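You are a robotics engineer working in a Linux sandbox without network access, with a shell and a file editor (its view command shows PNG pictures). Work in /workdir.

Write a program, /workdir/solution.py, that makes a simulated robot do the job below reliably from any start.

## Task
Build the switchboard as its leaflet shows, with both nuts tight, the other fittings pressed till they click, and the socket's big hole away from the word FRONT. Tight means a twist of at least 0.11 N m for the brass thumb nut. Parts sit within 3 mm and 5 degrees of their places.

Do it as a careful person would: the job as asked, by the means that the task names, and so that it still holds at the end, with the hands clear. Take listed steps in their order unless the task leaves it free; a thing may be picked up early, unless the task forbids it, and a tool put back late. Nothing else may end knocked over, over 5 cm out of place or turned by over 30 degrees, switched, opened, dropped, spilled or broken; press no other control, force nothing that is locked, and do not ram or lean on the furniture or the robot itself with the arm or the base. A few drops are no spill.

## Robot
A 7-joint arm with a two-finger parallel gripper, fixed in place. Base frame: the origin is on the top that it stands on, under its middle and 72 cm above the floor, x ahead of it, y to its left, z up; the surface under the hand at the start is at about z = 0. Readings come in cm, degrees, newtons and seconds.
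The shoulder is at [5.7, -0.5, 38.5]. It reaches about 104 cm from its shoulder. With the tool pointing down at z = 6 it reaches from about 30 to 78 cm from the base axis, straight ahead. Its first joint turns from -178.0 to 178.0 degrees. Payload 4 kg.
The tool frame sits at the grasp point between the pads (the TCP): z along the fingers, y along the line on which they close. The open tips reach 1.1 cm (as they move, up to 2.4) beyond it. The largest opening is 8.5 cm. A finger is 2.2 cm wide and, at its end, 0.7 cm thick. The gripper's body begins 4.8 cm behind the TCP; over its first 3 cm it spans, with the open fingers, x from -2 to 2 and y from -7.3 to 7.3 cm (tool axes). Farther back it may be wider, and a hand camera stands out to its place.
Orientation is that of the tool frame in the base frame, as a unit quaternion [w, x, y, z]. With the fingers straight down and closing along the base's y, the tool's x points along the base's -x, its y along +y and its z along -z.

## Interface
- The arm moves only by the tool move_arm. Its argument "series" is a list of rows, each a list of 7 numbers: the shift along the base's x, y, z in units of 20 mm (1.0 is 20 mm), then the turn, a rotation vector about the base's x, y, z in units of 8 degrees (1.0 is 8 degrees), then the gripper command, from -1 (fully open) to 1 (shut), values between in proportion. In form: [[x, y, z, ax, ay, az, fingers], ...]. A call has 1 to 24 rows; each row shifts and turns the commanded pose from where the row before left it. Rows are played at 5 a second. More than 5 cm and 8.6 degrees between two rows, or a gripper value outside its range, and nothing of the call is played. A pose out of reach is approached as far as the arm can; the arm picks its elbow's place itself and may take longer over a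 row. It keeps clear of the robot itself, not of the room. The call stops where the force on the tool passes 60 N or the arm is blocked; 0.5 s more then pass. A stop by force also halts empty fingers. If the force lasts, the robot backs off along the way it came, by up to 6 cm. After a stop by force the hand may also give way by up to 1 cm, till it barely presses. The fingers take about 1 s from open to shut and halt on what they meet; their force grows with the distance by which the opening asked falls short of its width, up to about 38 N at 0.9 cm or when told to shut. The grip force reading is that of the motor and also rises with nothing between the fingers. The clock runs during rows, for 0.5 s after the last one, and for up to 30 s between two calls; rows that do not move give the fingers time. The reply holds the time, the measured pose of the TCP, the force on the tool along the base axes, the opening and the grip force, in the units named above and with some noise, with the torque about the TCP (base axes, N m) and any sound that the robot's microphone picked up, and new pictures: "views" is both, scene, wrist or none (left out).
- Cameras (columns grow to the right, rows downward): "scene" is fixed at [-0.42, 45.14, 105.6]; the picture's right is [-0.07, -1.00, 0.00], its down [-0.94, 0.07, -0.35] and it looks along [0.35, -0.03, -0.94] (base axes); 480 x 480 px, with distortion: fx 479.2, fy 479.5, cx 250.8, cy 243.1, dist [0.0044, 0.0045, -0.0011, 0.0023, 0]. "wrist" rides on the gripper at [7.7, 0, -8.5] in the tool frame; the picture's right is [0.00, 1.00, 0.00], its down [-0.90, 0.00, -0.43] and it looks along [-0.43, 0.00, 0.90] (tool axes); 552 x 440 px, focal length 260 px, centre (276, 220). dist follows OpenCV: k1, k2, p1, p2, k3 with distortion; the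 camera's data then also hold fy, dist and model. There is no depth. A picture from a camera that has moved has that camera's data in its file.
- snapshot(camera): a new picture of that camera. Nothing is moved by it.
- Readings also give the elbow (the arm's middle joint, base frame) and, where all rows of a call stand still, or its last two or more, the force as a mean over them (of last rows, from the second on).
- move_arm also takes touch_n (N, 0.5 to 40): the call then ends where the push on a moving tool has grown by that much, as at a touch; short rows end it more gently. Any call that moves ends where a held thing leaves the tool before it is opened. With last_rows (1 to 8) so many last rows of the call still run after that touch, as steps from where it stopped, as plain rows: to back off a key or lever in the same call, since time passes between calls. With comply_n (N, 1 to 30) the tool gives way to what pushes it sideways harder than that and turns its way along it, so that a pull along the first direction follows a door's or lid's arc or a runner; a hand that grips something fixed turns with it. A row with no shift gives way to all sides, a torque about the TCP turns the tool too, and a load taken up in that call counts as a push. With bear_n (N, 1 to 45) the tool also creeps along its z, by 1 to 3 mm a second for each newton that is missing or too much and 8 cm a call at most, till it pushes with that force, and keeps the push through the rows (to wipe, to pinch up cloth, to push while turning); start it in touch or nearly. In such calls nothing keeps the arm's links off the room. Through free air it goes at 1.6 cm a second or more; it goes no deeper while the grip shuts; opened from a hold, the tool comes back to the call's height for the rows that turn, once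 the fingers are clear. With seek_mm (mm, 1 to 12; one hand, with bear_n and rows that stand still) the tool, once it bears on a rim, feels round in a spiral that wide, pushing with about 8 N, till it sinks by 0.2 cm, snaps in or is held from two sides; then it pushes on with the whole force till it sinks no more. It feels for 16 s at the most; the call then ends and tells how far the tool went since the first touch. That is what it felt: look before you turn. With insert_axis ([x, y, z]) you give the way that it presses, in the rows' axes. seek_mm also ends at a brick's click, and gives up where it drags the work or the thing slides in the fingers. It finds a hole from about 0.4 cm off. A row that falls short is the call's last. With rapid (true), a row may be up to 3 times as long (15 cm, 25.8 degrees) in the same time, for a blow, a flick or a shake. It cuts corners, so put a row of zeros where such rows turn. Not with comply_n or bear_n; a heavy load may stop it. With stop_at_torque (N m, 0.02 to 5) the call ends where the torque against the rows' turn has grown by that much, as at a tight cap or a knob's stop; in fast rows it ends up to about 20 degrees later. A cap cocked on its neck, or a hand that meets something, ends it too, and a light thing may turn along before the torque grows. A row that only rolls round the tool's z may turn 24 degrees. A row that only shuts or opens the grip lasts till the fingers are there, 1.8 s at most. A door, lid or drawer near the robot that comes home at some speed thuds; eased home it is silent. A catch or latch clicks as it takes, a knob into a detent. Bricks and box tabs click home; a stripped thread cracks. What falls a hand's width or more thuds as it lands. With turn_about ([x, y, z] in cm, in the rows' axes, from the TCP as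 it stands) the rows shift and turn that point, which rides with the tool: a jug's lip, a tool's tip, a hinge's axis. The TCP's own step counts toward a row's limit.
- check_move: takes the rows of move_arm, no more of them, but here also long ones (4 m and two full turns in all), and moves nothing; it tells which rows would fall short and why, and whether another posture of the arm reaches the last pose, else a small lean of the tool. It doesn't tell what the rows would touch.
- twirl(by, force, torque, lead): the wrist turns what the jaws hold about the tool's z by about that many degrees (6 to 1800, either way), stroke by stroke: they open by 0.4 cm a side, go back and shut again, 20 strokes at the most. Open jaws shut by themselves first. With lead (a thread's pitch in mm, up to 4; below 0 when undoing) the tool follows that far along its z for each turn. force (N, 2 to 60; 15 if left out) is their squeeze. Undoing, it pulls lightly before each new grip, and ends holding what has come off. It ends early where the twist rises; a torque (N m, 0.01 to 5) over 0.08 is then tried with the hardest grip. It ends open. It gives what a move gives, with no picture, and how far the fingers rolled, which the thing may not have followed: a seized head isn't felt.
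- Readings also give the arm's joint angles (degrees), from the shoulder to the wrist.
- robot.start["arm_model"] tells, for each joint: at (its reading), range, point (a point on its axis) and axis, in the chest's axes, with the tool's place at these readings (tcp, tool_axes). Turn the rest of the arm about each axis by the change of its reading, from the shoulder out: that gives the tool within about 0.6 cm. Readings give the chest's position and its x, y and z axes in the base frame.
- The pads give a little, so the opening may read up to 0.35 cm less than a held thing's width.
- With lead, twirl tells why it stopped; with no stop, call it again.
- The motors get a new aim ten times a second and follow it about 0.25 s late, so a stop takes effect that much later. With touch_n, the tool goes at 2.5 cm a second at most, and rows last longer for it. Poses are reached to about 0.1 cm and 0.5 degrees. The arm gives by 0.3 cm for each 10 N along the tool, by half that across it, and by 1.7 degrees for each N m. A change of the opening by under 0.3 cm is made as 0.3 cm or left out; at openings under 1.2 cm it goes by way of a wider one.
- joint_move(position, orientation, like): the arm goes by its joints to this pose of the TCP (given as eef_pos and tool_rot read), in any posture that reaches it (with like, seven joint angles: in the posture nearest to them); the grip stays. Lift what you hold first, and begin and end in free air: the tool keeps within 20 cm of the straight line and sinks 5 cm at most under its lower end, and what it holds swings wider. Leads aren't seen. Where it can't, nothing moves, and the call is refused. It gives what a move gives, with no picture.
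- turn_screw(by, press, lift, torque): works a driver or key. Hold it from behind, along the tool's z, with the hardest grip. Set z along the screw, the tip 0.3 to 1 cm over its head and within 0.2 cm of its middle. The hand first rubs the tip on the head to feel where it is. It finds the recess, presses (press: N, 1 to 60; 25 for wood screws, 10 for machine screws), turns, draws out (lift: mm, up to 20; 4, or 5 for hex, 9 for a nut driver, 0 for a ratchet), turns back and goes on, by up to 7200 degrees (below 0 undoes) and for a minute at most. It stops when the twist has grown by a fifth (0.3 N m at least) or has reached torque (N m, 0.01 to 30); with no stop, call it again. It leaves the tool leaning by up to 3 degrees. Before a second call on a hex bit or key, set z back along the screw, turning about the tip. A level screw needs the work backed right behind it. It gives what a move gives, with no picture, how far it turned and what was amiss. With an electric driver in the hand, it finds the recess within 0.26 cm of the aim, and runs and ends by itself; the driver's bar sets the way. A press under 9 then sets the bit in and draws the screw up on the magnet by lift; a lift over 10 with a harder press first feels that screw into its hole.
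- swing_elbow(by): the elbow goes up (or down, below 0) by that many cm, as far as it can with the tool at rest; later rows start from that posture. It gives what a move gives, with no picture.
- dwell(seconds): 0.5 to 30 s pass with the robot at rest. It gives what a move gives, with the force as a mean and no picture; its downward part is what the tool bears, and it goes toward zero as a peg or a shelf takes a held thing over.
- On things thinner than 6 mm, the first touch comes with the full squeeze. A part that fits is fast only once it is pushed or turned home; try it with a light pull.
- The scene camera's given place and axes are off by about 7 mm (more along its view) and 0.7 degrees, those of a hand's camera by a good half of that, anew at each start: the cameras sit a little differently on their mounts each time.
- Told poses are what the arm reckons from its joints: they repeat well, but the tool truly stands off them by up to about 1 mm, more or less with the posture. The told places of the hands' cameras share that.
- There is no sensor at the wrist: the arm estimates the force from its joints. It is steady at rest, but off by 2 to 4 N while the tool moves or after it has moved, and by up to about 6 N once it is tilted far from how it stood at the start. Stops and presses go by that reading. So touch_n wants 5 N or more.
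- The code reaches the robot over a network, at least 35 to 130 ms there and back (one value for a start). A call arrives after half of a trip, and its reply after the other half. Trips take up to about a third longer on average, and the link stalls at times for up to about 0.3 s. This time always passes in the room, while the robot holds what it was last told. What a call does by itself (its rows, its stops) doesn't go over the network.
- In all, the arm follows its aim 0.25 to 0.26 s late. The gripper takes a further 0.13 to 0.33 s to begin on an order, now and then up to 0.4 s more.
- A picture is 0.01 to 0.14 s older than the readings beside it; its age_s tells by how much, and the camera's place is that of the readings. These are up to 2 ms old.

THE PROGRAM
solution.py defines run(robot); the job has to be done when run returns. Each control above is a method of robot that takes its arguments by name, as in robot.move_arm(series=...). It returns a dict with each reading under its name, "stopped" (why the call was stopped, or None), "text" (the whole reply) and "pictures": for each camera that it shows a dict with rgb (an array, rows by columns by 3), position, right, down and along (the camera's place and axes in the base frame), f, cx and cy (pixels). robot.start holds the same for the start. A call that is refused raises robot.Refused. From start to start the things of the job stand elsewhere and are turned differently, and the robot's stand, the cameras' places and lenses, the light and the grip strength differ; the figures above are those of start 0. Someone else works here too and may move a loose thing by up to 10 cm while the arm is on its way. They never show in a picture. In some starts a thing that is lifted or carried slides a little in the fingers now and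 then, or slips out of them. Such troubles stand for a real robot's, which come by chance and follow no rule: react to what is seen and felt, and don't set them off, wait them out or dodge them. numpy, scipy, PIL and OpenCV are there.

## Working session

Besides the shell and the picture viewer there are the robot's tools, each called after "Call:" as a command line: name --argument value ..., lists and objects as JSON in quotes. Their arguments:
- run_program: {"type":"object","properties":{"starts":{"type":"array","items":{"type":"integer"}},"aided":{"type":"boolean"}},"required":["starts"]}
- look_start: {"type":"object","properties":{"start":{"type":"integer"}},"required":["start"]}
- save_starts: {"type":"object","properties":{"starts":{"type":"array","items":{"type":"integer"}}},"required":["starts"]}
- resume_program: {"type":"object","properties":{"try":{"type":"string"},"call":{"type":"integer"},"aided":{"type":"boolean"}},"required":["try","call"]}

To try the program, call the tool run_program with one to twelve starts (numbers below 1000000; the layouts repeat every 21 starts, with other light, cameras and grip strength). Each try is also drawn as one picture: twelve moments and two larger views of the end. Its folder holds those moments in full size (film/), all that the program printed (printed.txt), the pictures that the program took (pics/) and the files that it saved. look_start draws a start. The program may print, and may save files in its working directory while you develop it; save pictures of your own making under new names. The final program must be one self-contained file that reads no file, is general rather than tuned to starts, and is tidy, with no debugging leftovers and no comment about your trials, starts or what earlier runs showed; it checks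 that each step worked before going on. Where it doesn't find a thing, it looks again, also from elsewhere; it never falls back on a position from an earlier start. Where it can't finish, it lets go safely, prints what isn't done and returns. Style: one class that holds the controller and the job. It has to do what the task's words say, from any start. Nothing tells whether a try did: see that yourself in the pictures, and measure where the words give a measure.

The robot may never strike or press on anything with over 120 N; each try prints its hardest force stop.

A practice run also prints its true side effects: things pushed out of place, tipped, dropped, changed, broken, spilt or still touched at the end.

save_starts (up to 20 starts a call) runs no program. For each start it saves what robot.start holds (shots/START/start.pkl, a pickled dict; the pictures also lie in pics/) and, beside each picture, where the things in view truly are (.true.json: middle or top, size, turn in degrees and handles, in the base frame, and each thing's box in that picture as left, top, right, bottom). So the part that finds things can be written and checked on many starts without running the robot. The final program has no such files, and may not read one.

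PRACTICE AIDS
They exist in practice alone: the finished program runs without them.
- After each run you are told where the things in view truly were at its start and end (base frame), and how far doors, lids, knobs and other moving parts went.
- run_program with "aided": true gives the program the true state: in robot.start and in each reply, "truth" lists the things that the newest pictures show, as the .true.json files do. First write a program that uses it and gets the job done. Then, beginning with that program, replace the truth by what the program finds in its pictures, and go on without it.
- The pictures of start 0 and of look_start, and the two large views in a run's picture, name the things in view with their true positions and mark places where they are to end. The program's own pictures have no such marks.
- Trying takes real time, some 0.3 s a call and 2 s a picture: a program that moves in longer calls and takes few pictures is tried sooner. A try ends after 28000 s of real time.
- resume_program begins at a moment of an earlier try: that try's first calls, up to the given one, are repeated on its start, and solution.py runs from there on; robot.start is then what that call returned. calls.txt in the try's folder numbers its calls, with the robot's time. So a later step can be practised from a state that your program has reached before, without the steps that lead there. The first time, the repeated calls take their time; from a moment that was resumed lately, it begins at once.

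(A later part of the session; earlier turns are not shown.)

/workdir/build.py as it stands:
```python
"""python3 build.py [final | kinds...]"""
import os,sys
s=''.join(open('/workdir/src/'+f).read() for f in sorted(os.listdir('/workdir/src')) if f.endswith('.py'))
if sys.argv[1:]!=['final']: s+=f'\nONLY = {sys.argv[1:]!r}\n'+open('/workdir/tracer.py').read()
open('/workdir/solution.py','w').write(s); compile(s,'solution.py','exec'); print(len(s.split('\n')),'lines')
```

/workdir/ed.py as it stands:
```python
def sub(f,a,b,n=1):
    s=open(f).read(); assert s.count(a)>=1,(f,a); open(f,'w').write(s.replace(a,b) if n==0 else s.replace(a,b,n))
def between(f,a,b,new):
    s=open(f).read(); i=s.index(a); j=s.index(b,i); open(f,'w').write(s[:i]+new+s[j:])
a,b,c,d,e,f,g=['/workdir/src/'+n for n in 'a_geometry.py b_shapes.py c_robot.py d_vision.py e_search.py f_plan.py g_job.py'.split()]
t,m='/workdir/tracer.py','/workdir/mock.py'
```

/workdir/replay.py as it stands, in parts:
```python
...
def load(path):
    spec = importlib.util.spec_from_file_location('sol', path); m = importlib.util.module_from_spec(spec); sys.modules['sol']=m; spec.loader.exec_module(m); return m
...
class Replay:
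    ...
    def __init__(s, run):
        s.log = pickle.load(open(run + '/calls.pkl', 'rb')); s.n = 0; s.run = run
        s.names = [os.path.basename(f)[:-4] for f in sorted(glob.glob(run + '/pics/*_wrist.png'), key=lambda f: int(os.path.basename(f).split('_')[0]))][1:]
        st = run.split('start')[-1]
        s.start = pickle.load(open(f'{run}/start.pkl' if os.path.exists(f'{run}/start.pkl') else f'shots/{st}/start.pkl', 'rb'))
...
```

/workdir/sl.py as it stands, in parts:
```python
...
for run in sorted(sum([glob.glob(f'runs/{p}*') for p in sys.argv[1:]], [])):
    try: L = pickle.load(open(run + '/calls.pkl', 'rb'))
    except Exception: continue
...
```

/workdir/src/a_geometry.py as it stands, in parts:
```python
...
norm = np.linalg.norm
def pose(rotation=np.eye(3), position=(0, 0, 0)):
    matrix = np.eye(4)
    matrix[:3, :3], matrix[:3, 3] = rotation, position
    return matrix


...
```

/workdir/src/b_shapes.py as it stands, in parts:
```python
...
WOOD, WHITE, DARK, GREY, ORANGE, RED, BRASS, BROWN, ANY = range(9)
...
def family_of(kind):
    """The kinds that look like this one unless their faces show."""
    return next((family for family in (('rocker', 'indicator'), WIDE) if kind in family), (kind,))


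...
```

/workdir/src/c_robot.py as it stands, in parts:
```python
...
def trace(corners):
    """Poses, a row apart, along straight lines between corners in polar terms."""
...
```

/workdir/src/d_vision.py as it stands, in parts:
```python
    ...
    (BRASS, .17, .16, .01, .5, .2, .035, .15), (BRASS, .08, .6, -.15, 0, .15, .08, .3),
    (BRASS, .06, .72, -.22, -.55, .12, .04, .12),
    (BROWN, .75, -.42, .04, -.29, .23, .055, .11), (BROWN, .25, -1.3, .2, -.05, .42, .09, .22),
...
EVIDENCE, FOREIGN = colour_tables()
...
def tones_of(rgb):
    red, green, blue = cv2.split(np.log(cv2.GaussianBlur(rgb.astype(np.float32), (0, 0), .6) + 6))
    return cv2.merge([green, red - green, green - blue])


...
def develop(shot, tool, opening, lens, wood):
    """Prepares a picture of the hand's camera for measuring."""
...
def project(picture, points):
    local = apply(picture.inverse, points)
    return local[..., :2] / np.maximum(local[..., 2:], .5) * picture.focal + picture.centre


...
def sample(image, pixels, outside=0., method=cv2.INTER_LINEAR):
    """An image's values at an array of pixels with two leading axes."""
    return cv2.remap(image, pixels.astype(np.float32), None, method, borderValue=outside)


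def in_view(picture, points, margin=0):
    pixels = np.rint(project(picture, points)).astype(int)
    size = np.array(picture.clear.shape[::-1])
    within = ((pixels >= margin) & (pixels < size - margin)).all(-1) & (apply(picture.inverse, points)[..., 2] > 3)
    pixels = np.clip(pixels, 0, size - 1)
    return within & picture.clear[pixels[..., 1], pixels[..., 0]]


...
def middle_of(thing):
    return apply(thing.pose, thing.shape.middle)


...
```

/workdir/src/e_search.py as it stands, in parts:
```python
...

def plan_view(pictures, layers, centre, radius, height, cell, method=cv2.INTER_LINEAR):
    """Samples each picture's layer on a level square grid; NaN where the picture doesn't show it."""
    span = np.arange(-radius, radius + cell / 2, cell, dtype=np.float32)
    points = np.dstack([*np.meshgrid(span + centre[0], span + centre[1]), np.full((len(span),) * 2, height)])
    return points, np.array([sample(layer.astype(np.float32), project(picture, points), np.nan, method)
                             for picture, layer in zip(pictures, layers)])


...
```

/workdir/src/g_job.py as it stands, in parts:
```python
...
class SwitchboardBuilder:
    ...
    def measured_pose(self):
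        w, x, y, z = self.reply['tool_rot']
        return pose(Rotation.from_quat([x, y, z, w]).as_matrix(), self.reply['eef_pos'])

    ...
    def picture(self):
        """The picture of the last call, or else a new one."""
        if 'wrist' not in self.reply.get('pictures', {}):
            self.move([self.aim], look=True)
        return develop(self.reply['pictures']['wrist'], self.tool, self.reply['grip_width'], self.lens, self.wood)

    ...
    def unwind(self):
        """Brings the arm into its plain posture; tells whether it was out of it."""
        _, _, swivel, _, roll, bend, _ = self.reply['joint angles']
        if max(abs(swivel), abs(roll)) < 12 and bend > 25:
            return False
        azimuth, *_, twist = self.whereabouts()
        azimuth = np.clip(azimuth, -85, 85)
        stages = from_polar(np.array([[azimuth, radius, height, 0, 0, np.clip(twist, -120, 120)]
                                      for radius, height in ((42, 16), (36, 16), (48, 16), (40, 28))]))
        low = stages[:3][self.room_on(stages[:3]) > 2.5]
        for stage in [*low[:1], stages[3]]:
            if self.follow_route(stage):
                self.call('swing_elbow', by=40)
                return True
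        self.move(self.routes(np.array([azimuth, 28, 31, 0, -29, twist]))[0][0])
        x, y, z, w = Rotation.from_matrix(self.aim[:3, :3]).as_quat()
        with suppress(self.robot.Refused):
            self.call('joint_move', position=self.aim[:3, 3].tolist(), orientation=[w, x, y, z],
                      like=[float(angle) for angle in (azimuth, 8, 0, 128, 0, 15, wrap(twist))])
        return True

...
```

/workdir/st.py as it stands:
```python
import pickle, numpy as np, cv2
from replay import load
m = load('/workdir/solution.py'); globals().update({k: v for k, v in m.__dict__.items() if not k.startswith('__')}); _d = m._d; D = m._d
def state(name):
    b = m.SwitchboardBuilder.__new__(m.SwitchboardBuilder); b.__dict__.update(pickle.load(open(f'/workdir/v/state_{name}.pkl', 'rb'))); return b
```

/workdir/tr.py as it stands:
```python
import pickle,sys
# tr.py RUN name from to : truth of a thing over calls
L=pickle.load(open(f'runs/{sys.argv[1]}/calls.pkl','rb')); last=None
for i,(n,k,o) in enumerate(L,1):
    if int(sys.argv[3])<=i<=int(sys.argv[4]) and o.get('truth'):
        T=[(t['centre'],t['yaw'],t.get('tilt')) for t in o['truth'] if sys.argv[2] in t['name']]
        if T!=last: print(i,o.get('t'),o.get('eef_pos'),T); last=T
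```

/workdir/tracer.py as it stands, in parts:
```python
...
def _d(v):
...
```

```bash
cd /workdir && for r in runs/029_* runs/030_*; do awk -v r=$r '/insert\(\)/{l=$NF} /twirl/{sub(/F\[.*\] /,""); printf "%s ", $0} /tighten/{print "|", r, l}' $r/trace.txt; done | sed 's/twirl {}//g; s/fingers rolled://g; s/| strokes://g; s/| stopped: the twist at the wrist rose to the torque asked for/T/; s/  */ /g; s/runs.//; s/#[0-9]* //g' | cut -c1-210
```

```text
 z9.21 w3.15 930.0 6 z9.03 w3.15 890.0 6 z8.87 w2.96 373.0 5 T | 029_start100 ]
 z9.35 w2.96 910.0 6 z9.21 w2.96 900.0 6 z9.1 w2.96 327.0 4 T | 029_start100 0.05]
 z9.3 w2.97 940.0 6 z9.14 w2.97 900.0 6 z9.1 w2.97 335.0 4 T | 029_start101 0.04]
 z9.24 w3.15 960.0 6 z9.06 w3.11 900.0 6 z9.01 w3.15 335.0 4 T | 029_start101 0.02]
 z9.43 w2.95 880.0 6 z9.26 w2.95 900.0 6 z9.19 w2.95 412.0 5 T | 029_start102 ]
 z9.14 w2.95 1030.0 6 z8.98 w2.95 920.0 6 z8.9 w3.04 219.0 4 T | 029_start102 -0.01]
 z9.46 w2.96 1010.0 6 z9.26 w2.96 900.0 6 z9.19 w2.96 336.0 4 T | 029_start103 0.28]
 z9.34 w2.96 930.0 6 z9.09 w2.96 900.0 6 z8.96 w2.96 336.0 4 T | 029_start103 0.05]
 z9.35 w3.16 950.0 6 z9.33 w2.97 900.0 6 z9.25 w2.97 335.0 4 T | 029_start75 0.06]
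 z9.3 w2.97 950.0 6 z9.19 w2.97 810.0 6 z9.15 w2.97 414.0 6 T | 029_start75 0.03]
 z9.2 w3.2 910.0 6 z8.94 w3.2 900.0 6 z8.87 w3.17 373.0 5 T | 029_start89 0.07]
 z9.22 w3.17 890.0 6 z9.04 w3.17 900.0 6 z8.89 w3.01 406.0 5 T | 029_start89 0.02]
 z9.3 w2.97 930.0 6 z9.2 w2.97 910.0 6 z9.09 w2.97 336.0 4 T | 029_start91 0.02]
 z9.28 w2.97 900.0 6 z9.05 w2.97 900.0 6 z8.89 w2.97 373.0 5 T | 029_start91 0.03]
 z9.39 w2.96 880.0 6 z9.13 w2.96 900.0 6 z9.06 w2.96 413.0 5 T | 029_start93 0.04]
 z9.24 w3.19 960.0 6 z8.98 w3.16 900.0 6 z8.96 w3.16 303.0 4 T | 029_start93 0.03]
 z9.25 w2.97 920.0 6 z9.14 w2.97 900.0 6 z9.03 w2.97 336.0 4 T | 029_start95 -0.03]
 z9.26 w2.97 850.0 6 z9.1 w2.97 900.0 6 z9.06 w2.97 490.0 5 T | 029_start95 0.05]
 z9.36 w3.17 950.0 6 z9.11 w2.96 720.0 5 z8.95 w2.96 516.0 6 T | 029_start96 -0.02]
 z9.17 w2.96 950.0 6 z9.1 w2.96 900.0 6 z9.05 w2.96 336.0 4 T | 029_start96 0.01]
 z9.3 w3.16 900.0 6 z9.15 w3.12 900.0 6 z9.12 w3.16 412.0 5 T | 029_start97 0.04]
 z9.19 w3.04 950.0 6 z9.01 w2.96 720.0 5 z8.85 w2.96 515.0 5 T | 029_start97 0.04]
 z9.3 w2.96 940.0 6 z9.14 w2.96 900.0 6 z9.1 w2.96 336.0 4 T | 029_start98 ]
 z9.06 w2.96 830.0 6 z8.83 w2.96 900.0 6 z8.85 w2.96 448.0 5 T | 029_start98 -0.24]
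 z9.23 w3.16 930.0 6 z8.99 w3.16 900.0 6 z8.91 w2.97 335.0 5 T | 030_start104 0.04]
 z9.27 w2.97 920.0 6 z9.15 w2.97 720.0 5 z9.08 w2.97 526.0 5 T | 030_start104 0.03]
 z9.25 w3.17 920.0 6 z9.01 w2.95 900.0 6 z8.93 w2.95 373.0 5 T | 030_start105 -0.01]
 z9.27 w3.17 870.0 6 z9.0 w3.17 910.0 6 z8.89 w2.95 374.0 5 T | 030_start105 0.03]
 z9.4 w3.17 930.0 6 z9.28 w3.17 900.0 6 z9.19 w3.17 321.0 4 T | 030_start106 0.01]
 z9.32 w3.13 980.0 6 z9.07 w3.02 900.0 6 z9.01 w2.95 284.0 5 T | 030_start106 0.04]
 z9.27 w2.97 950.0 6 z9.05 w2.97 900.0 6 z9.0 w2.97 335.0 4 T | 030_start107 0.05]
 z9.33 w3.14 940.0 6 z9.18 w3.17 720.0 5 z9.06 w2.97 512.0 5 T | 030_start107 0.03]
 z9.47 w2.96 stops so far: 2 | 930.0 6 z9.31 w2.96 stops so far: 2 | 900.0 6 z9.3 w2.96 stops so far: 2 | 336.0 4 T | 030_start108 0.06]
 z9.36 w3.17 stops so far: 2 | 890.0 6 z9.06 w3.17 stops so far: 2 | 720.0 5 z8.96 w3.2 stops so far: 2 | 554.0 6 T | 030_start108 0.04]
 z9.4 w2.97 900.0 6 z9.21 w2.97 900.0 6 z9.17 w2.97 373.0 5 T | 030_start109 -0.01]
 z9.24 w2.97 900.0 6 z9.11 w2.97 720.0 5 z8.87 w3.04 605.0 6 T | 030_start109 0.05]
 z9.09 w3.16 910.0 6 z8.83 w3.16 900.0 6 z8.8 w3.16 347.0 4 T | 030_start110 -0.04]
 z9.31 w2.97 830.0 6 z9.15 w2.97 900.0 6 z9.03 w2.97 464.0 5 T | 030_start110 0.01]
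 z9.43 w3.04 920.0 6 z9.36 w2.97 900.0 6 z9.27 w2.97 361.0 5 T | 030_start111 0.05]
 z9.2 w3.15 950.0 6 z8.96 w3.15 720.0 5 z8.87 w3.15 464.0 6 T | 030_start111 0.03]
 z9.31 w2.95 930.0 6 z9.21 w2.95 910.0 6 z9.17 w2.95 336.0 4 T | 030_start112 0.02]
 z9.21 w3.08 900.0 6 z8.99 w2.95 900.0 6 z8.92 w2.95 373.0 5 T | 030_start112 0.03]
 z9.21 w2.96 910.0 6 z8.97 w2.96 900.0 6 z8.9 w2.96 327.0 4 T | 030_start113 -0.12]
 z9.26 w3.16 860.0 6 z9.08 w3.16 900.0 6 z9.04 w3.16 448.0 5 T | 030_start113 0.03]
 z9.6 w3.16 850.0 6 z9.57 w3.12 531.0 5 z9.77 w0.0 410.0 3 | stopped: the grip shut on nothing | 030_start114 0.29]
 z9.44 w2.96 940.0 6 z9.34 w2.96 900.0 6 z9.29 w2.96 336.0 4 T | 030_start115 0.04]
 z9.33 w3.2 900.0 6 z9.17 w3.17 720.0 5 z8.91 w3.17 594.0 6 T | 030_start115 -0.01]
```

```bash
cd /workdir && sed -n 73,130p runs/030_start106/trace.txt | grep -v "^    " | cut -c1-170 | head -24; grep -n "nut\[" runs/030_start106/trace.txt | grep -v "19.2\|measure" | head; sed -n 1014,1082p runs/030_start106/trace.txt | grep -v "^    [a-gi-z]" | cut -c1-170 | head -40; python3 tr.py 030_start106 "brass" 0 400 | cut -c1-150 | head -20
```

```text
===== ('nut', 12.4) t=303.0
#71 t306 travel() -> True P[40.83 39.11 19.5 ][   0.    0. -108.] q[ 64  43  26  88 -21  54 -91] 
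#73 t310 travel() -> True P[30.54 43.98 17.38][ -20.    4. -103.] q[ 91  47  30  92  -2  49 -96] 
#73 t310 follow_assembly([2]) -> True base[31.29 30.13  3.7 ] y-87.7 up1.00 ag0.50 tr1.16 grid[31.25 30.12  6.  ] y-87.9 up1.00 ag0.64 tr1.26
#73 t310 take_stock([2], [39.49 37.13  0.  ], 24) -> None 
#75 t314 travel() -> True P[18.85 46.12 19.5 ][  0.   0. -74.] q[ 81  37  10  98  -8  46 -67] 
#77 t317 travel() -> True P[ 9.24 43.32 19.5 ][  0.   0. -26.] q[ 81  33  -7 106   6  41 -30] 
#77 t317 follow_assembly([2]) -> True base[31.26 30.16  3.7 ] y-87.8 up1.00 ag0.63 tr1.16 grid[31.24 30.12  6.  ] y-87.7 up1.00 ag0.74 tr1.26
#77 t317 take_stock([2], [19.82 48.05  0.  ], 24) -> None 
#79 t324 travel() -> True P[22.95 20.54 19.5 ][   0.    0. -110.] q[ 72  18  27 137 -17  27 -92] 
#81 t329 travel() -> True P[12.33 25.04 17.38][ -16.   12. -125.] q[  83   28  -16  132   37   40 -160] 
#81 t329 follow_assembly([2]) -> True base[31.27 30.08  3.7 ] y-87.7 up1.00 ag0.64 tr1.16 grid[31.27 30.15  6.  ] y-87.8 up1.00 ag0.59 tr1.26
#81 t329 take_stock([2], [21.44 18.37  0.  ], 24) -> None 
#83 t335 travel() -> True P[34.43 61.39 19.5 ][ 0.  0. -5.] q[ 52  68 -46  42  43  81 -21] 
  #84 swing q[63 62 -7 42  7 76 -8]
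#86 t340 travel() -> True P[21.28 66.19 19.5 ][  0.   0. -17.] q[ 75  63  -7  40   6  77 -19] 
#86 t340 follow_assembly([2]) -> True base[31.24 30.19  3.7 ] y-87.7 up1.00 ag0.43 tr1.16 grid[31.24 30.22  6.  ] y-87.7 up1.00 ag0.64 tr1.26
#86 t340 take_stock([2], [31.71 70.46  0.  ], 24) -> None 
56:#49 t106 recognise() -> nut[19.18 47.82  0.45] y-0.3 up1.00 ag0.72 tr1.29 
119:    hint nut[13.59 12.39  1.03] y-89.3 up-0.00 ag0.20 tr0.07
136:    hint nut[13.59 12.39  1.03] y-89.3 up-0.00 ag0.20 tr0.07
152:    hint nut[13.59 12.39  1.03] y-89.3 up-0.00 ag0.20 tr0.07
169:    hint nut[13.59 12.39  1.03] y-89.3 up-0.00 ag0.20 tr0.07
185:    hint nut[13.59 12.39  1.03] y-89.3 up-0.00 ag0.20 tr0.07
201:    hint nut[13.59 12.39  1.03] y-89.3 up-0.00 ag0.20 tr0.07
218:    hint nut[13.59 12.39  1.03] y-89.3 up-0.00 ag0.20 tr0.07
234:    hint nut[13.59 12.39  1.03] y-89.3 up-0.00 ag0.20 tr0.07
250:    hint nut[13.59 12.39  1.03] y-89.3 up-0.00 ag0.20 tr0.07
!! #327 t896 search: the nut is not in sight
#330 t905 travel() -> True P[34.47 -0.81 19.5 ][  0.   0. -88.] q[ 26  21  34 134 -24  30 -62] 
#332 t909 travel() -> True P[33.04  9.22 17.38][ -20.    4. -100.] q[ 73  32  45 136  -5  21 -88] 
#332 t909 follow_assembly([2]) -> True base[31.3  30.13  3.7 ] y-87.8 up1.00 ag0.56 tr1.16 grid[31.24 30.08  6.  ] y-87.5 up1.00 ag0.57 tr1.26
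#332 t909 take_stock([2], [34.83 -1.52  0.  ], 24) -> None 
    hint knob[34.95 -1.47  0.75] y8.9 up1.00 ag0.38 tr0.72
    hint knob[29.02 -1.43  0.75] y-4.1 up1.00 ag0.27 tr0.55
  #333 swing q[  63   28   30  136   17   22 -111]
#335 t915 travel() -> True P[30.85  5.   19.5 ][   0.    0. -101.] q[ 25  16  16 139 -10  25 -89] 
#337 t918 travel() -> True P[26.24 14.84 17.38][ -18.    9. -118.] q[  77   27   24  137   16   28 -129] 
#337 t918 follow_assembly([2]) -> True base[31.25 30.09  3.7 ] y-87.7 up1.00 ag0.54 tr1.16 grid[31.27 30.1   6.  ] y-87.7 up1.00 ag0.67 tr1.26
#337 t918 take_stock([2], [29.63  4.2   0.  ], 24) -> None 
    hint knob[34.95 -1.47  0.75] y8.9 up1.00 ag0.38 tr0.72
    hint knob[29.02 -1.43  0.75] y-4.1 up1.00 ag0.27 tr0.55
#337 t918 search(nut) -> None 
#337 t918 plan_grasp() -> grasp[  1.  26.   3.  23.  35. 147.] fin0 p42 sk0 w2.1 c236 
#340 t932 travel() -> True P[18.32  8.93  7.86][ 20.  37. 152.] q[-44  80 -57 131  53  48  92] 
#340 t932 recognise() -> nut[13.49 12.04  0.45] y0.3 up1.00 ag0.45 tr1.00 
#340 t932 plan_grasp() -> grasp[ 26.  28.   3.  14.  30. 154.] fin0 p33 sk0 w2.1 c115 
#340 t932 plan_grasp() -> grasp[ 26.  28.   3.  14.  30. 154.] fin0 p33 sk0 w2.1 c115 
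  #341 swing q[-16  58 -15 132 -12  29 165]
#343 t939 travel() -> True P[17.98 12.07  8.63][ 13.  30. 157.] q[  7  52 -21 132   6  29 150] 
#343 t939 recognise() -> nut[13.5  12.04  0.45] y0.4 up1.00 ag0.63 tr1.05 
#343 t939 plan_grasp() -> grasp[ 26.  28.   3.  14.  30. 154.] fin0 p33 sk0 w2.1 c115 
  #346 move_ {'touch_n': 10} z2.75 F[-1.3, 0.8, -0.5] w3.67 
#348 t946 take() -> True w1.94 [-0.93 -0.    2.7 ] rot[31.2  0.  -0. ]
#348 t946 plan_set_down(12.4) -> P[16.91 27.95  2.77][ 28.  17. 120.] 
#350 t948 travel() -> True P[16.91 27.95  5.27][ 28.  17. 120.] q[ 19  60 -29 124  -9  18 131] 
  #351 move_ {'touch_n': 7} z2.73 F[-1.3, -0.1, 6.4] w1.94 
#353 t954 plan_grasp() -> grasp[74. 34.  3. -4.  7. 26.] fin1 p-8 sk0 w2.1 c4 
  #354 swing q[ 28  52 -11 123 -40  30 162]
#356 t960 travel() -> True P[16.04 29.42  9.61][-3.  7. 25.] q[ 98  44  33 126 -41  28  67] 
#356 t960 recognise() -> nut[16.26 28.31  0.45] y-20.3 up1.00 ag0.57 tr1.10 
#356 t960 plan_grasp() -> grasp[74. 34.  3. -3.  7. 26.] fin1 p-8 sk0 w2.1 c1 
  #359 move_ {'touch_n': 10} z2.62 F[-1.4, 1.2, 0.3] w3.64 
#361 t967 take() -> True w2.09 [0.1  0.   2.64] rot[-7.97 -0.   -0.  ]
#363 t970 travel() -> True P[31.88 17.94 11.13][-3.  7. 24.] q[ 67  44  42 126 -45  35  71] 
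#363 t970 measure_hold(pic) -> True [0.1  0.04 2.64] rot[-7.45  0.01 -0.  ] nut[31.73 17.68  8.89] y-117.7 up1.00 ag0.70 tr1.10
#363 t970 follow_assembly([1]) -> True base[31.23 30.08  3.7 ] y-87.7 up1.00 ag0.63 tr1.16 grid[31.24 30.1   6.  ] y-87.6 up1.00 ag0.62 tr1.26
  #365 move_ {'touch_n': 10} z10.31 F[-1.0, 0.8, -0.2] w2.09 
1 1.3 [53.47, 9.56, 35.75] [([19.1, 47.8, 0.5], 103.0, 0), ([13.4, 12.1, 0.5], -64.0, 0)]
53 111.2 [19.3, 47.88, 2.51] [([19.2, 47.8, 0.5], 103.0, 0), ([13.4, 12.1, 0.5], -64.0, 0)]
54 112.4 [19.27, 47.77, 5.84] [([19.2, 47.6, 3.8], 103.0, 0), ([13.4, 12.1, 0.5], -64.0, 0)]
55 None None [([19.2, 47.7, 3.8], 103.0, 0), ([13.4, 12.1, 0.5], -64.0, 0)]
56 115.8 [30.92, 42.57, 11.01] [([30.8, 42.4, 9.0], 105.0, 0), ([13.4, 12.1, 0.5], -64.0, 0)]
57 117.2 [30.84, 42.68, 10.99] [([30.8, 42.6, 8.9], 106.0, 0), ([13.4, 12.1, 0.5], -64.0, 0)]
58 118.1 [30.88, 42.67, 10.2] [([30.8, 42.6, 8.1], 106.0, 0), ([13.4, 12.1, 0.5], -64.0, 0)]
59 119.3 [30.88, 42.66, 10.21] [([30.8, 42.6, 8.2], 106.0, 1), ([13.4, 12.1, 0.5], -64.0, 0)]
60 120.5 [30.73, 42.6, 10.31] [([30.6, 42.5, 8.3], 105.0, 0), ([13.4, 12.1, 0.5], -64.0, 0)]
61 122.0 [30.78, 42.67, 9.36] [([30.7, 42.5, 7.3], 105.0, 0), ([13.4, 12.1, 0.5], -64.0, 0)]
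65 189.3 [30.6, 42.43, 9.4] [([30.7, 42.5, 7.1], -106.0, 0), ([13.4, 12.1, 0.5], -64.0, 0)]
66 261.2 [30.66, 42.5, 9.28] [([30.7, 42.5, 6.9], 74.0, 0), ([13.4, 12.1, 0.5], -64.0, 0)]
67 300.7 [30.66, 42.53, 9.19] [([30.7, 42.5, 6.8], 78.0, 0), ([13.4, 12.1, 0.5], -64.0, 0)]
347 944.7 [14.19, 12.09, 2.77] [([30.7, 42.5, 6.8], 78.0, 0), ([13.4, 12.1, 0.5], -68.0, 0)]
348 945.8 [15.89, 12.05, 6.09] [([30.7, 42.5, 6.8], 78.0, 0), ([15.1, 12.1, 3.8], -68.0, 0)]
349 None None [([30.7, 42.5, 6.8], 78.0, 0), ([15.0, 12.1, 3.8], -68.0, 0)]
350 948.2 [16.96, 28.05, 5.21] [([30.7, 42.5, 6.8], 78.0, 0), ([16.2, 28.4, 2.9], -88.0, 1)]
351 950.2 [16.95, 28.0, 2.73] [([30.7, 42.5, 6.8], 78.0, 0), ([16.2, 28.3, 0.5], -88.0, 0)]
360 965.4 [16.26, 28.58, 2.63] [([30.7, 42.5, 6.8], 78.0, 0), ([16.3, 28.3, 0.5], -89.0, 0)]
361 966.6 [16.16, 28.91, 5.89] [([30.7, 42.5, 6.8], 78.0, 0), ([16.2, 28.7, 3.7], -89.0, 0)]
```

```bash
cd /workdir && cat > pv.py <<'E'
"""pv.py RUN x y z [half] [calls...]: crops round a point from the run's pictures"""
import sys, pickle, glob, os, json, numpy as np, cv2
run = 'runs/' + sys.argv[1]; p = np.array(sys.argv[2:5], float); lo, hi = map(int, sys.argv[5:7])
L = pickle.load(open(run + '/calls.pkl', 'rb'))
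names = sorted(glob.glob(run + '/pics/*_wrist.png'), key=lambda f: int(os.path.basename(f).split('_')[0]))[1:]
out = []
for n, (name, k, o) in enumerate(L, 1):
    if 'wrist' in o.get('pictures', {}):
        f = names.pop(0); s = o['pictures']['wrist']
        if not lo <= n <= hi: continue
        d = p - s['position']; z = d @ s['along']; u, v = d @ s['right'] / z * s['f'] + s['cx'], d @ s['down'] / z * s['f'] + s['cy']
        if z > 0 and 0 < u < 552 and 0 < v < 440:
            h = 260 / z * float(sys.argv[7]) if len(sys.argv) > 7 else 260 / z * 7
            im = cv2.warpAffine(cv2.imread(f), np.array([[120 / h, 0, 120 - u * 120 / h], [0, 120 / h, 120 - v * 120 / h]]), (240, 240), flags=cv2.INTER_CUBIC)
            cv2.putText(im, f'{n} {z:.0f}', (3, 14), 0, .5, (0, 255, 0), 1); out.append(im)
out = out[:15]; out += [np.zeros_like(out[0])] * (-len(out) % 5)
cv2.imwrite('v/pv.png', np.vstack([np.hstack(out[i:i + 5]) for i in range(0, len(out), 5)]))
E
python3 pv.py 030_start106 13.4 12.1 .5 0 125
```

```text
(no output)
```

View /workdir/v/pv.png

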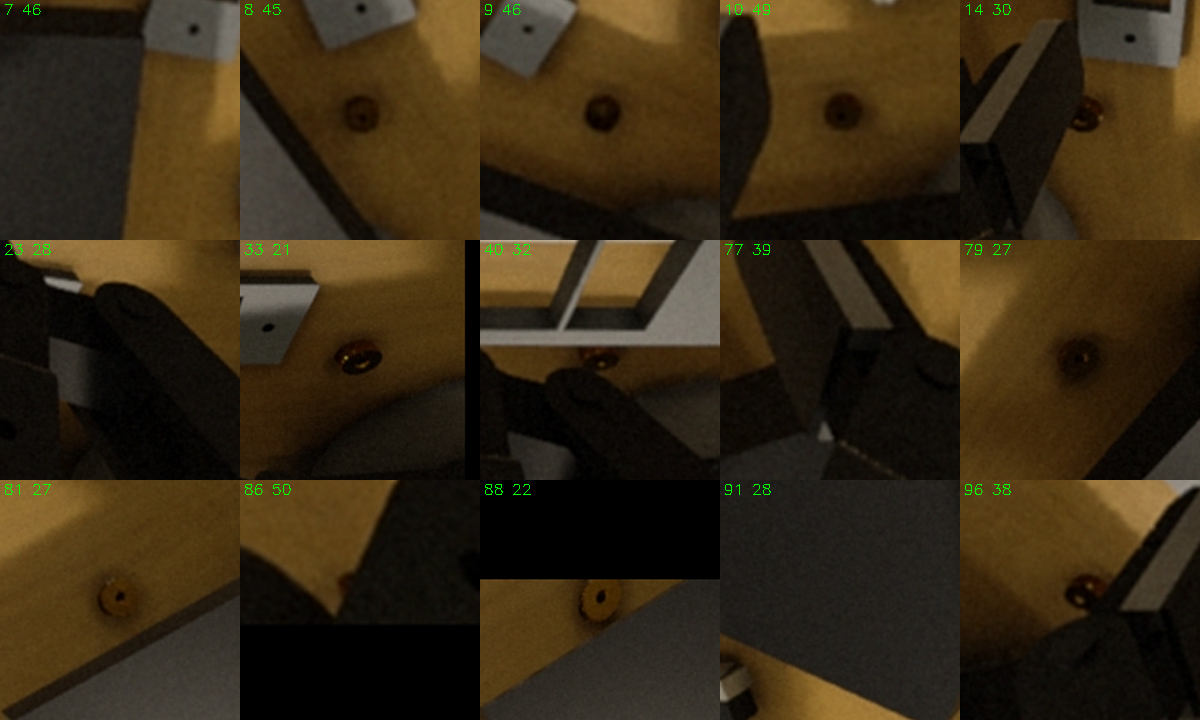

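```bash
cd /workdir && cat > sv.py <<'E'
"""sv.py TAG RUNS...: static survey on recorded pictures; prints misses against the truth"""
import sys, os, glob, pickle, json, time
from st import *
NAMES = {'switchboard base': 'base', 'grid frame': 'grid', 'terminal block': 'terminal', 'brass thumb nut': 'nut', 'rocker module': 'rocker', 'fan regulator module': 'regulator', 'red indicator module': 'indicator', 'socket module': 'socket', 'black charger module': 'charger', 'cover plate': 'cover', 'regulator knob': 'knob'}
def shots(run, upto=10 ** 9):
    L = pickle.load(open(run + '/calls.pkl', 'rb'))
    names = sorted(glob.glob(run + '/pics/*_wrist.png'), key=lambda f: int(os.path.basename(f).split('_')[0]))[1:]
    for n, (name, k, o) in enumerate(L, 1):
        if n > upto: break
        if 'wrist' in o.get('pictures', {}):
            f = names.pop(0); o['pictures']['wrist']['rgb'] = cv2.imread(f)[..., ::-1].copy(); o['n'] = n; yield o
class Static(m.SwitchboardBuilder):
    def move(s, *a, look=False, **k):
        if look: s.reply = s.feed.pop(0); s.tool = s.aim = s.measured_pose()
    def look_from(s, *a): s.move(look=True); return s.picture()
def survey(run):
    feed = list(shots(run, 22)); st = run.split('start')[-1]
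    R = SimpleNamespace(start=dict(feed[0], pictures={'scene': dict(position=np.array([0, 40, 100.]), along=np.array([.3, 0, -.9]))}))
    b = Static(R); b.feed = list(feed); b.survey()
    T = []
    for o in feed[:8]:
        for t in o.get('truth') or []:
            if t['name'] in NAMES and not any(norm(np.array(t['centre']) - c) < 1 for _, c in T): T.append((NAMES[t['name']], np.array(t['centre'])))
    return b, T
if __name__ == '__main__':
    for run in sys.argv[1:]:
        b, T = survey(run); out = []; tr = {}
        for k, c in T:
            if k == 'base': continue
            near = [p for p in b.loose if norm(middle_of(p) - c) < 1.2 and p.kind in family_of(k)]
            if near: tr[k] = min(tr.get(k, 9), near[0].trust)
            else: out.append(f'MISS {k}{c[:2]} ' + str([_d(p) for p in b.hints if norm(middle_of(p) - c) < 2]))
        out += ['FALSE ' + _d(p) for p in b.loose if not any(norm(middle_of(p) - c) < 1.2 and p.kind in family_of(k) for k, c in T)]
        print(run[5:], ' '.join(f'{k[:3]}{v:.2f}' for k, v in sorted(tr.items())), *out, flush=True)
E
time (ls -d runs/028_* runs/029_* runs/030_* | xargs -P2 -n6 python3 sv.py > v/sv_old.txt 2>&1); sort v/sv_old.txt | cut -c1-220
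```

```text
                                                ^^
                                                ^^
                                                ^^
    else: out.append(f'MISS {k}{c[:2]} ' + str([_d(p) for p in b.hints if norm(middle_of(p) - c) < 2]))
    else: out.append(f'MISS {k}{c[:2]} ' + str([_d(p) for p in b.hints if norm(middle_of(p) - c) < 2]))
    else: out.append(f'MISS {k}{c[:2]} ' + str([_d(p) for p in b.hints if norm(middle_of(p) - c) < 2]))
  File "/workdir/sv.py", line 32, in <module>
  File "/workdir/sv.py", line 32, in <module>
  File "/workdir/sv.py", line 32, in <module>
028_start10 cha1.13 cov1.14 gri0.77 ind1.14 kno1.13 nut1.03 reg1.09 roc1.06 soc1.15 ter1.03
028_start15 cha1.09 cov1.00 gri1.10 ind1.11 kno1.07 nut1.05 reg0.96 roc1.07 soc1.12 ter1.03
028_start63 cha0.85 cov0.57 gri0.55 ind1.08 kno1.02 nut1.02 reg0.96 roc1.01 soc1.08 ter1.02
028_start64 cha1.12 cov0.96 gri0.93 ind1.06 kno1.12 nut1.10 reg1.01 roc1.05 soc1.07 ter1.02 MISS nut[13.4 12.1] []
028_start65 cha1.17 cov1.28 gri1.12 ind1.15 kno1.17 nut1.09 reg1.05 roc1.14 soc1.14 ter1.12
028_start66 cha1.11 cov0.98 gri0.96 ind1.12 kno1.09 nut1.00 reg1.03 roc1.12 soc1.12 ter1.07
029_start100 cha1.08 cov0.73 gri0.92 ind1.14 kno1.08 nut1.03 reg1.01 roc1.04 soc1.15 ter1.06
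029_start101 cha1.13 cov0.93 gri0.89 ind1.04 kno1.10 nut0.85 reg1.03 roc1.14 soc1.09 ter1.04
029_start91 cha1.20 cov0.97 gri0.97 ind1.00 kno1.11 nut1.04 reg1.01 roc0.98 soc1.17 ter1.09
030_start104 cha1.10 cov1.28 gri1.04 ind1.12 kno1.13 nut1.06 reg1.06 roc1.10 soc0.76 ter1.01
030_start105 cha1.12 cov1.24 gri1.07 ind1.12 kno1.06 nut1.05 reg1.03 roc1.10 soc1.11 ter1.05
030_start106 cha1.06 cov1.08 gri0.95 ind0.96 kno1.04 nut1.07 reg0.92 roc0.97 soc0.94 ter0.98 MISS nut[13.4 12.1] []
030_start107 cha1.12 cov1.30 gri1.01 ind1.08 kno1.13 nut1.01 reg1.05 roc1.13 soc1.17 ter1.06
030_start108 cha1.02 cov1.37 gri0.97 ind1.10 nut0.94 reg0.92 roc0.97 soc1.19 ter1.00 MISS knob[29.7 66.1] []
030_start109 cha1.11 cov1.14 gri0.97 ind1.04 kno0.96 nut0.76 reg1.01 roc1.05 soc1.06 ter1.02
030_start110 cha1.13 cov0.82 gri0.82 ind1.08 kno1.11 nut1.00 reg0.96 roc1.05 soc1.07 ter1.05
030_start111 cha1.13 cov1.28 gri1.07 ind1.11 kno1.11 nut0.98 reg0.94 roc1.07 soc1.08 ter1.05
030_start112 cha1.18 cov1.27 gri1.12 ind1.14 kno1.06 nut1.04 reg1.02 roc1.10 soc1.17 ter1.09
030_start113 cha1.10 cov0.92 gri0.92 ind1.07 kno0.79 nut0.99 reg0.97 roc1.04 soc1.09 ter1.03
030_start114 cha1.13 cov1.02 gri0.88 ind1.11 kno1.13 nut1.03 reg1.05 roc1.10 soc1.15 ter1.08
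030_start115 cha1.10 cov1.22 gri1.08 ind1.08 kno1.10 nut1.03 reg1.06 roc1.06 soc1.09 ter1.00
NameError: name '_d' is not defined. Did you mean: 'id'?
NameError: name '_d' is not defined. Did you mean: 'id'?
NameError: name '_d' is not defined. Did you mean: 'id'?
Traceback (most recent call last):
Traceback (most recent call last):
Traceback (most recent call last):
real	4m9.782s
user	7m54.932s
sys	0m6.403s
```

```bash
cd /workdir && sed -i 's/_d(p)/D(p)/g' sv.py && cat > n1.py <<'E'
from sv import *
b, T = survey('runs/030_start106'); print(b.wood)
c = np.array([13.4, 12.1, .9])
for o in shots('runs/030_start106', 100):
    w, x, y, z = o['tool_rot']; P = develop(o['pictures']['wrist'], pose(Rotation.from_quat([x, y, z, w]).as_matrix(), o['eef_pos']), o['grip_width'], b.lens, b.wood)
    if in_view(P, c[None])[0]:
        t = tones_of(P.rgb) - P.wood; a = np.arange(12) * np.pi / 6; r = np.c_[np.cos(a), np.sin(a), 0 * a]
        f = lambda pts: np.median(sample(t.astype(np.float32), project(P, pts)[None])[0], 0).round(2)
        g = lambda pts, E: sample(E[P.tone], project(P, pts)[None]).mean().round(2)
        print(o['n'], P.wood.round(2), 'nut', f(c + .7 * r), g(c + .7 * r, EVIDENCE[BRASS]), g(c + .7 * r, FOREIGN), 'ring', f(c * [1, 1, 0] + 2.5 * r), g(c + 2.5 * r, FOREIGN))
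E
python3 n1.py; python3 pv.py 030_start108 29.7 66.1 .8 0 14
```

```text
[4.68 0.28 0.78]
7 [4.72 0.28 0.75] nut [-1.06 -0.19 -0.61] -1.0 0.99 ring [-1.   -0.18 -0.62] 0.59
8 [4.67 0.28 0.77] nut [-1.55  0.25  0.42] 0.46 0.46 ring [-0.66  0.08  0.18] 0.02
9 [4.66 0.29 0.78] nut [-1.81  0.27  0.02] -0.5 0.37 ring [-0.56  0.07  0.21] 0.0
10 [4.61 0.28 0.77] nut [-1.57  0.21  0.29] -0.12 0.39 ring [-0.48  0.06  0.2 ] 0.0
14 [4.7  0.28 0.77] nut [-1.91  0.22 -0.07] -0.83 0.69 ring [-0.58  0.04  0.11] 0.4
33 [4.7  0.27 0.72] nut [-2.32  0.19 -0.27] -0.42 0.58 ring [-0.85  0.12  0.25] 0.08
79 [4.71 0.29 0.8 ] nut [-1.99  0.19 -0.06] -0.91 0.62 ring [-0.85  0.12  0.22] 0.06
81 [4.74 0.28 0.78] nut [-1.02  0.2   0.81] 1.0 0.92 ring [-0.61  0.05  0.16] 0.09
88 [4.81 0.28 0.77] nut [-0.91  0.17  0.92] 1.0 0.95 ring [-0.66  0.    0.  ] 0.25
91 [4.75 0.28 0.76] nut [-1.15 -0.2  -0.65] -1.0 0.99 ring [-1.13 -0.21 -0.64] 0.99
98 [4.66 0.28 0.74] nut [-1.9  -0.02 -0.37] -1.0 0.95 ring [-0.51  0.05  0.15] 0.41
```

View /workdir/v/pv.png

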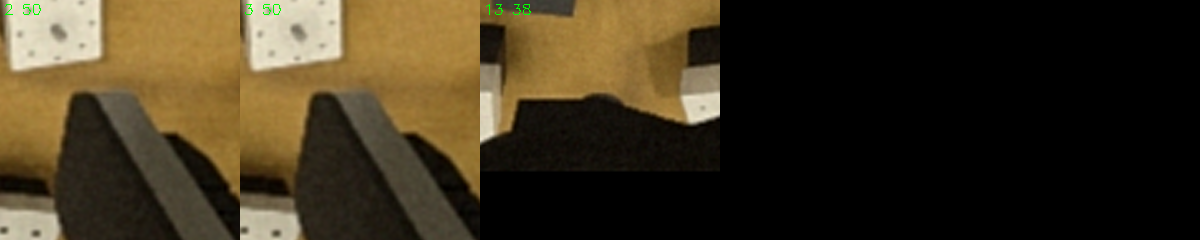

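```bash
cd /workdir && cat > e42.py <<'E'
from ed import *
sub(d, "(BRASS, .06, .72, -.22, -.55, .12, .04, .12),", "(BRASS, .06, .72, -.22, -.55, .12, .04, .12), (BRASS, .15, -1.8, .23, .15, .3, .05, .25),")
E
PYTHONPATH=. python3 e42.py; python3 build.py; python3 n1.py; head -12 runs/030_start108/trace.txt | cut -c1-260; grep -n "!!" runs/030_start108/trace.txt
```

```text
1928 lines
[4.68 0.28 0.78]
7 [4.72 0.28 0.75] nut [-1.06 -0.19 -0.61] -1.0 0.99 ring [-1.   -0.18 -0.62] 0.59
8 [4.67 0.28 0.77] nut [-1.55  0.25  0.42] 0.97 0.7 ring [-0.66  0.08  0.18] 0.02
9 [4.66 0.29 0.78] nut [-1.81  0.27  0.02] 0.3 0.47 ring [-0.56  0.07  0.21] 0.0
10 [4.61 0.28 0.77] nut [-1.57  0.21  0.29] 0.87 0.58 ring [-0.48  0.06  0.2 ] 0.0
14 [4.7  0.28 0.77] nut [-1.91  0.22 -0.07] 0.25 0.81 ring [-0.58  0.04  0.11] 0.4
33 [4.7  0.27 0.72] nut [-2.32  0.19 -0.27] 0.52 0.69 ring [-0.85  0.12  0.25] 0.08
79 [4.71 0.29 0.8 ] nut [-1.99  0.19 -0.06] 0.89 0.76 ring [-0.85  0.12  0.22] 0.07
81 [4.74 0.28 0.78] nut [-1.02  0.2   0.81] 1.0 0.92 ring [-0.61  0.05  0.16] 0.09
88 [4.81 0.28 0.77] nut [-0.91  0.17  0.92] 1.0 0.95 ring [-0.66  0.    0.  ] 0.25
91 [4.75 0.28 0.76] nut [-1.15 -0.2  -0.65] -1.0 0.99 ring [-1.13 -0.21 -0.64] 0.99
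98 [4.66 0.28 0.74] nut [-1.9  -0.02 -0.37] -1.0 0.95 ring [-0.51  0.05  0.15] 0.42
  #2 move_ {} z33.02 F[0.5, -0.4, -0.9] w8.51 stops so far: 1 | stopped in row 2: the arm was blocked (arm near the robot's body); the commanded pose is now the measured one
  #3 move_ {} z33.02 F[0.5, -0.3, -0.9] w8.51 stops so far: 2 | stopped in row 2: the arm was blocked (arm near the robot's body); the commanded pose is now the measured one
  #4 move_ {} z32.58 F[1.6, 1.0, 0.0] w8.51 stops so far: 2
  #5 move_ {} z32.63 F[1.3, 1.6, -0.7] w8.51 stops so far: 2
  #6 move_ {} z31.8 F[1.8, 1.2, 0.7] w8.51 stops so far: 2
  #7 move_ {} z31.81 F[0.0, 2.1, -0.7] w8.51 stops so far: 2
  #8 move_ {} z31.79 F[0.6, 0.1, -1.0] w8.51 stops so far: 2
  #9 move_ {} z31.81 F[0.9, 1.0, -0.7] w8.51 stops so far: 2
#9 t20 calibrate([8], (5, 4, 3, 2)) -> None [0.3  0.2  0.23] [ 0.24 -0.11  0.33]
  #11 move_ {} z14.44 F[-0.1, -0.1, -0.1] w8.51 stops so far: 2
#11 t29 travel() -> True P[33.29 26.41 14.52][ 0.  0. 16.] q[ 49  34   7 119  -8  27  24] 
  #13 move_ {} z14.45 F[1.0, -0.3, -0.8] w8.51 stops so far: 2
626:!! #400 t1162 travel: the arm was stopped on its way
```

```bash
cd /workdir && python3 - <<'E'
import pickle, numpy as np
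S=pickle.load(open('runs/030_start108/start.pkl','rb')); print(S['eef_pos'],S['tool_rot'],S['joint angles'],S['elbow'])
L=pickle.load(open('runs/030_start108/calls.pkl','rb'))
for n,k,o in L[:5]: print(n,np.round(k['series'][:2],2).tolist(),len(k['series']),o['eef_pos'],o['joint angles'],o['stopped'])
import glob
for r in sorted(glob.glob('runs/030*')+glob.glob('runs/029*')):
    S=pickle.load(open(r+'/start.pkl','rb')); print(r[5:],S['eef_pos'],np.round(S['joint angles']).astype(int).tolist(), 'blocked' in open(r+'/trace.txt').read())
E
sed -n '560,640p' runs/030_start108/trace.txt | grep -v "^    " | sed 's/stops so far: . *|*//' | grep -v "move_ {} z[0-9.]* F[^]]*] w[0-9.]* *$" | cut -c1-250 | tail -14
```

```text
[7.07, 45.43, 32.38] [0.0, 0.0, 1.0, 0.0] [84.7, 24.2, -5.5, 91.5, 2.5, 64.4, 89.2] [8.1, 17.08, 76.9]
move_arm [[0.0, 0.0, 0.31, 0.0, 0.0, 0.0, -1.0]] 1 [7.09, 45.42, 33.06] [84.6, 23.8, -5.7, 90.8, 2.5, 65.5, 89.2] None
move_arm [[-0.0, 0.0, 0.0, 0.0, 0.0, 0.0, -1.0], [-0.11, 0.03, -0.01, 0.34, 0.02, -0.92, -1.0]] 16 [7.08, 45.43, 33.02] [84.6, 23.8, -5.7, 90.8, 2.5, 65.5, 89.2] stopped in row 2: the arm was blocked (arm near the robot's body); the commanded pose is now the measured one
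move_arm [[0.0, -0.0, 0.0, 0.0, 0.0, 0.0, -1.0], [0.72, -0.01, -0.01, 0.26, 0.0, -0.94, -1.0]] 20 [7.08, 45.43, 33.02] [84.6, 23.8, -5.6, 90.8, 2.5, 65.5, 89.2] stopped in row 2: the arm was blocked (arm near the robot's body); the commanded pose is now the measured one
move_arm [[0.0, -0.0, 0.0, 0.0, 0.0, 0.0, -1.0], [1.22, -0.04, -0.01, 0.21, -0.0, -0.96, -1.0]] 24 [46.3, 20.37, 32.58] [53.9, 7.5, 30.6, 127.1, -21.4, 14.0, 21.6] None
move_arm [[0.0, 0.0, 0.0, 0.0, 0.0, -0.0, -1.0], [0.88, -1.95, 0.0, -0.0, -0.0, -0.68, -1.0]] 10 [50.92, -4.46, 32.63] [30.9, 8.2, 41.9, 127.1, -29.3, 15.5, 29.8] None
029_start100 [29.16, 35.57, 34.61] [53, 19, -5, 95, 2, 66, 122] False
029_start101 [51.79, -9.16, 29.61] [22, 34, 53, 93, -29, 67, -142] False
029_start102 [31.77, 44.09, 30.06] [55, 33, -8, 82, 4, 66, 117] False
029_start103 [17.48, 51.51, 26.02] [72, 37, -9, 82, 6, 61, 98] False
029_start75 [44.12, 16.02, 32.4] [-8, 25, -44, 98, 19, 64, 139] False
029_start89 [17.88, 42.72, 33.31] [72, 22, -3, 93, 1, 65, 105] False
029_start91 [46.37, -28.32, 35.74] [-23, 28, 20, 80, -10, 74, -137] False
029_start93 [42.98, 33.18, 24.99] [37, 34, -7, 89, 5, 56, 134] False
029_start95 [37.19, 21.79, 26.28] [19, 22, -20, 111, 10, 49, 135] False
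029_start96 [48.2, 24.97, 35.72] [17, 29, -22, 80, 11, 74, 141] False
029_start97 [44.32, 25.79, 35.74] [20, 25, -21, 86, 9, 71, 138] False
029_start98 [27.26, 37.92, 27.16] [54, 26, -9, 100, 5, 54, 115] False
030_start104 [9.98, 44.86, 31.43] [80, 24, -6, 93, 3, 62, 92] False
030_start105 [20.55, 41.11, 34.27] [66, 21, -6, 93, 2, 66, 108] False
030_start106 [53.47, 9.56, 35.76] [-22, 39, -60, 80, 34, 80, 141] False
030_start107 [15.09, 51.06, 24.87] [74, 37, -9, 85, 6, 58, 95] False
030_start108 [7.07, 45.43, 32.38] [85, 24, -6, 92, 2, 64, 89] True
030_start109 [5.74, 50.6, 30.84] [84, 32, -9, 82, 5, 66, 86] False
030_start110 [47.27, 12.61, 34.68] [-14, 26, -45, 92, 20, 70, 145] False
030_start111 [50.38, 14.16, 29.07] [-12, 36, -49, 92, 30, 66, 137] False
030_start112 [51.72, -16.52, 30.24] [6, 33, 42, 88, -23, 68, -140] False
030_start113 [8.85, 42.69, 24.86] [78, 27, -11, 103, 7, 50, 88] False
030_start114 [33.28, 45.76, 27.77] [62, 36, 6, 80, -4, 64, 124] False
030_start115 [30.77, 46.6, 25.05] [58, 38, -6, 83, 4, 60, 115] False
#396 t1152 travel() -> True P[52.65  5.2  17.38][-14. -14. -46.] q[ 22  33  10 117  28  18 -71] 
#396 t1152 follow_assembly([2]) -> True base[30.1  28.08  3.7 ] y-90.2 up1.00 ag0.52 tr1.23 grid[30.18 28.01  6.  ] y-90.2 up1.00 ag0.56 tr1.41
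#396 t1152 take_stock([2], [55.84 -3.94  0.  ], 24) -> None 
#398 t1159 travel() -> True P[23.07 20.36 19.5 ][   0.    0. -110.] q[  49   17   -1  136    0   27 -110] 
  #400 move_ {} z18.3 F[1.0, -0.2, -0.5] w8.51  stopped in row 7: the arm was blocked (arm near the robot's body); the commanded pose is now the measured one
!! #400 t1162 travel: the arm was stopped on its way
#402 t1164 travel() -> True P[23.09 20.32 19.5 ][   0.    0. -110.] q[  44   18   -6  136    4   27 -114] 
#404 t1167 travel() -> True P[12.57 24.94 17.38][ -16.   11. -125.] q[  92   27   -3  132   31   36 -152] 
#404 t1167 follow_assembly([2]) -> True base[30.04 28.16  3.7 ] y-90.0 up1.00 ag0.68 tr1.23 grid[30.13 28.17  6.  ] y-90.0 up1.00 ag0.58 tr1.41
#404 t1167 take_stock([2], [21.63 18.21  0.  ], 24) -> None 
#406 t1175 travel() -> True P[ 6.6  27.77 19.5 ][   0.    0. -119.] q[  71   20  -22  134   16   29 -136] 
#409 t1184 travel() -> True P[ 5.94 27.93 19.5 ][  0.   0. 120.] q[ 38  52 -85 132  63  62  48] 
#409 t1184 follow_assembly([2]) -> True base[30.12 28.11  3.7 ] y-90.0 up1.00 ag0.61 tr1.23 grid[30.15 28.18  6.  ] y-89.9 up1.00 ag0.57 tr1.41
#409 t1184 take_stock([2], [ 6.27 24.    0.  ], 24) -> None 
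```

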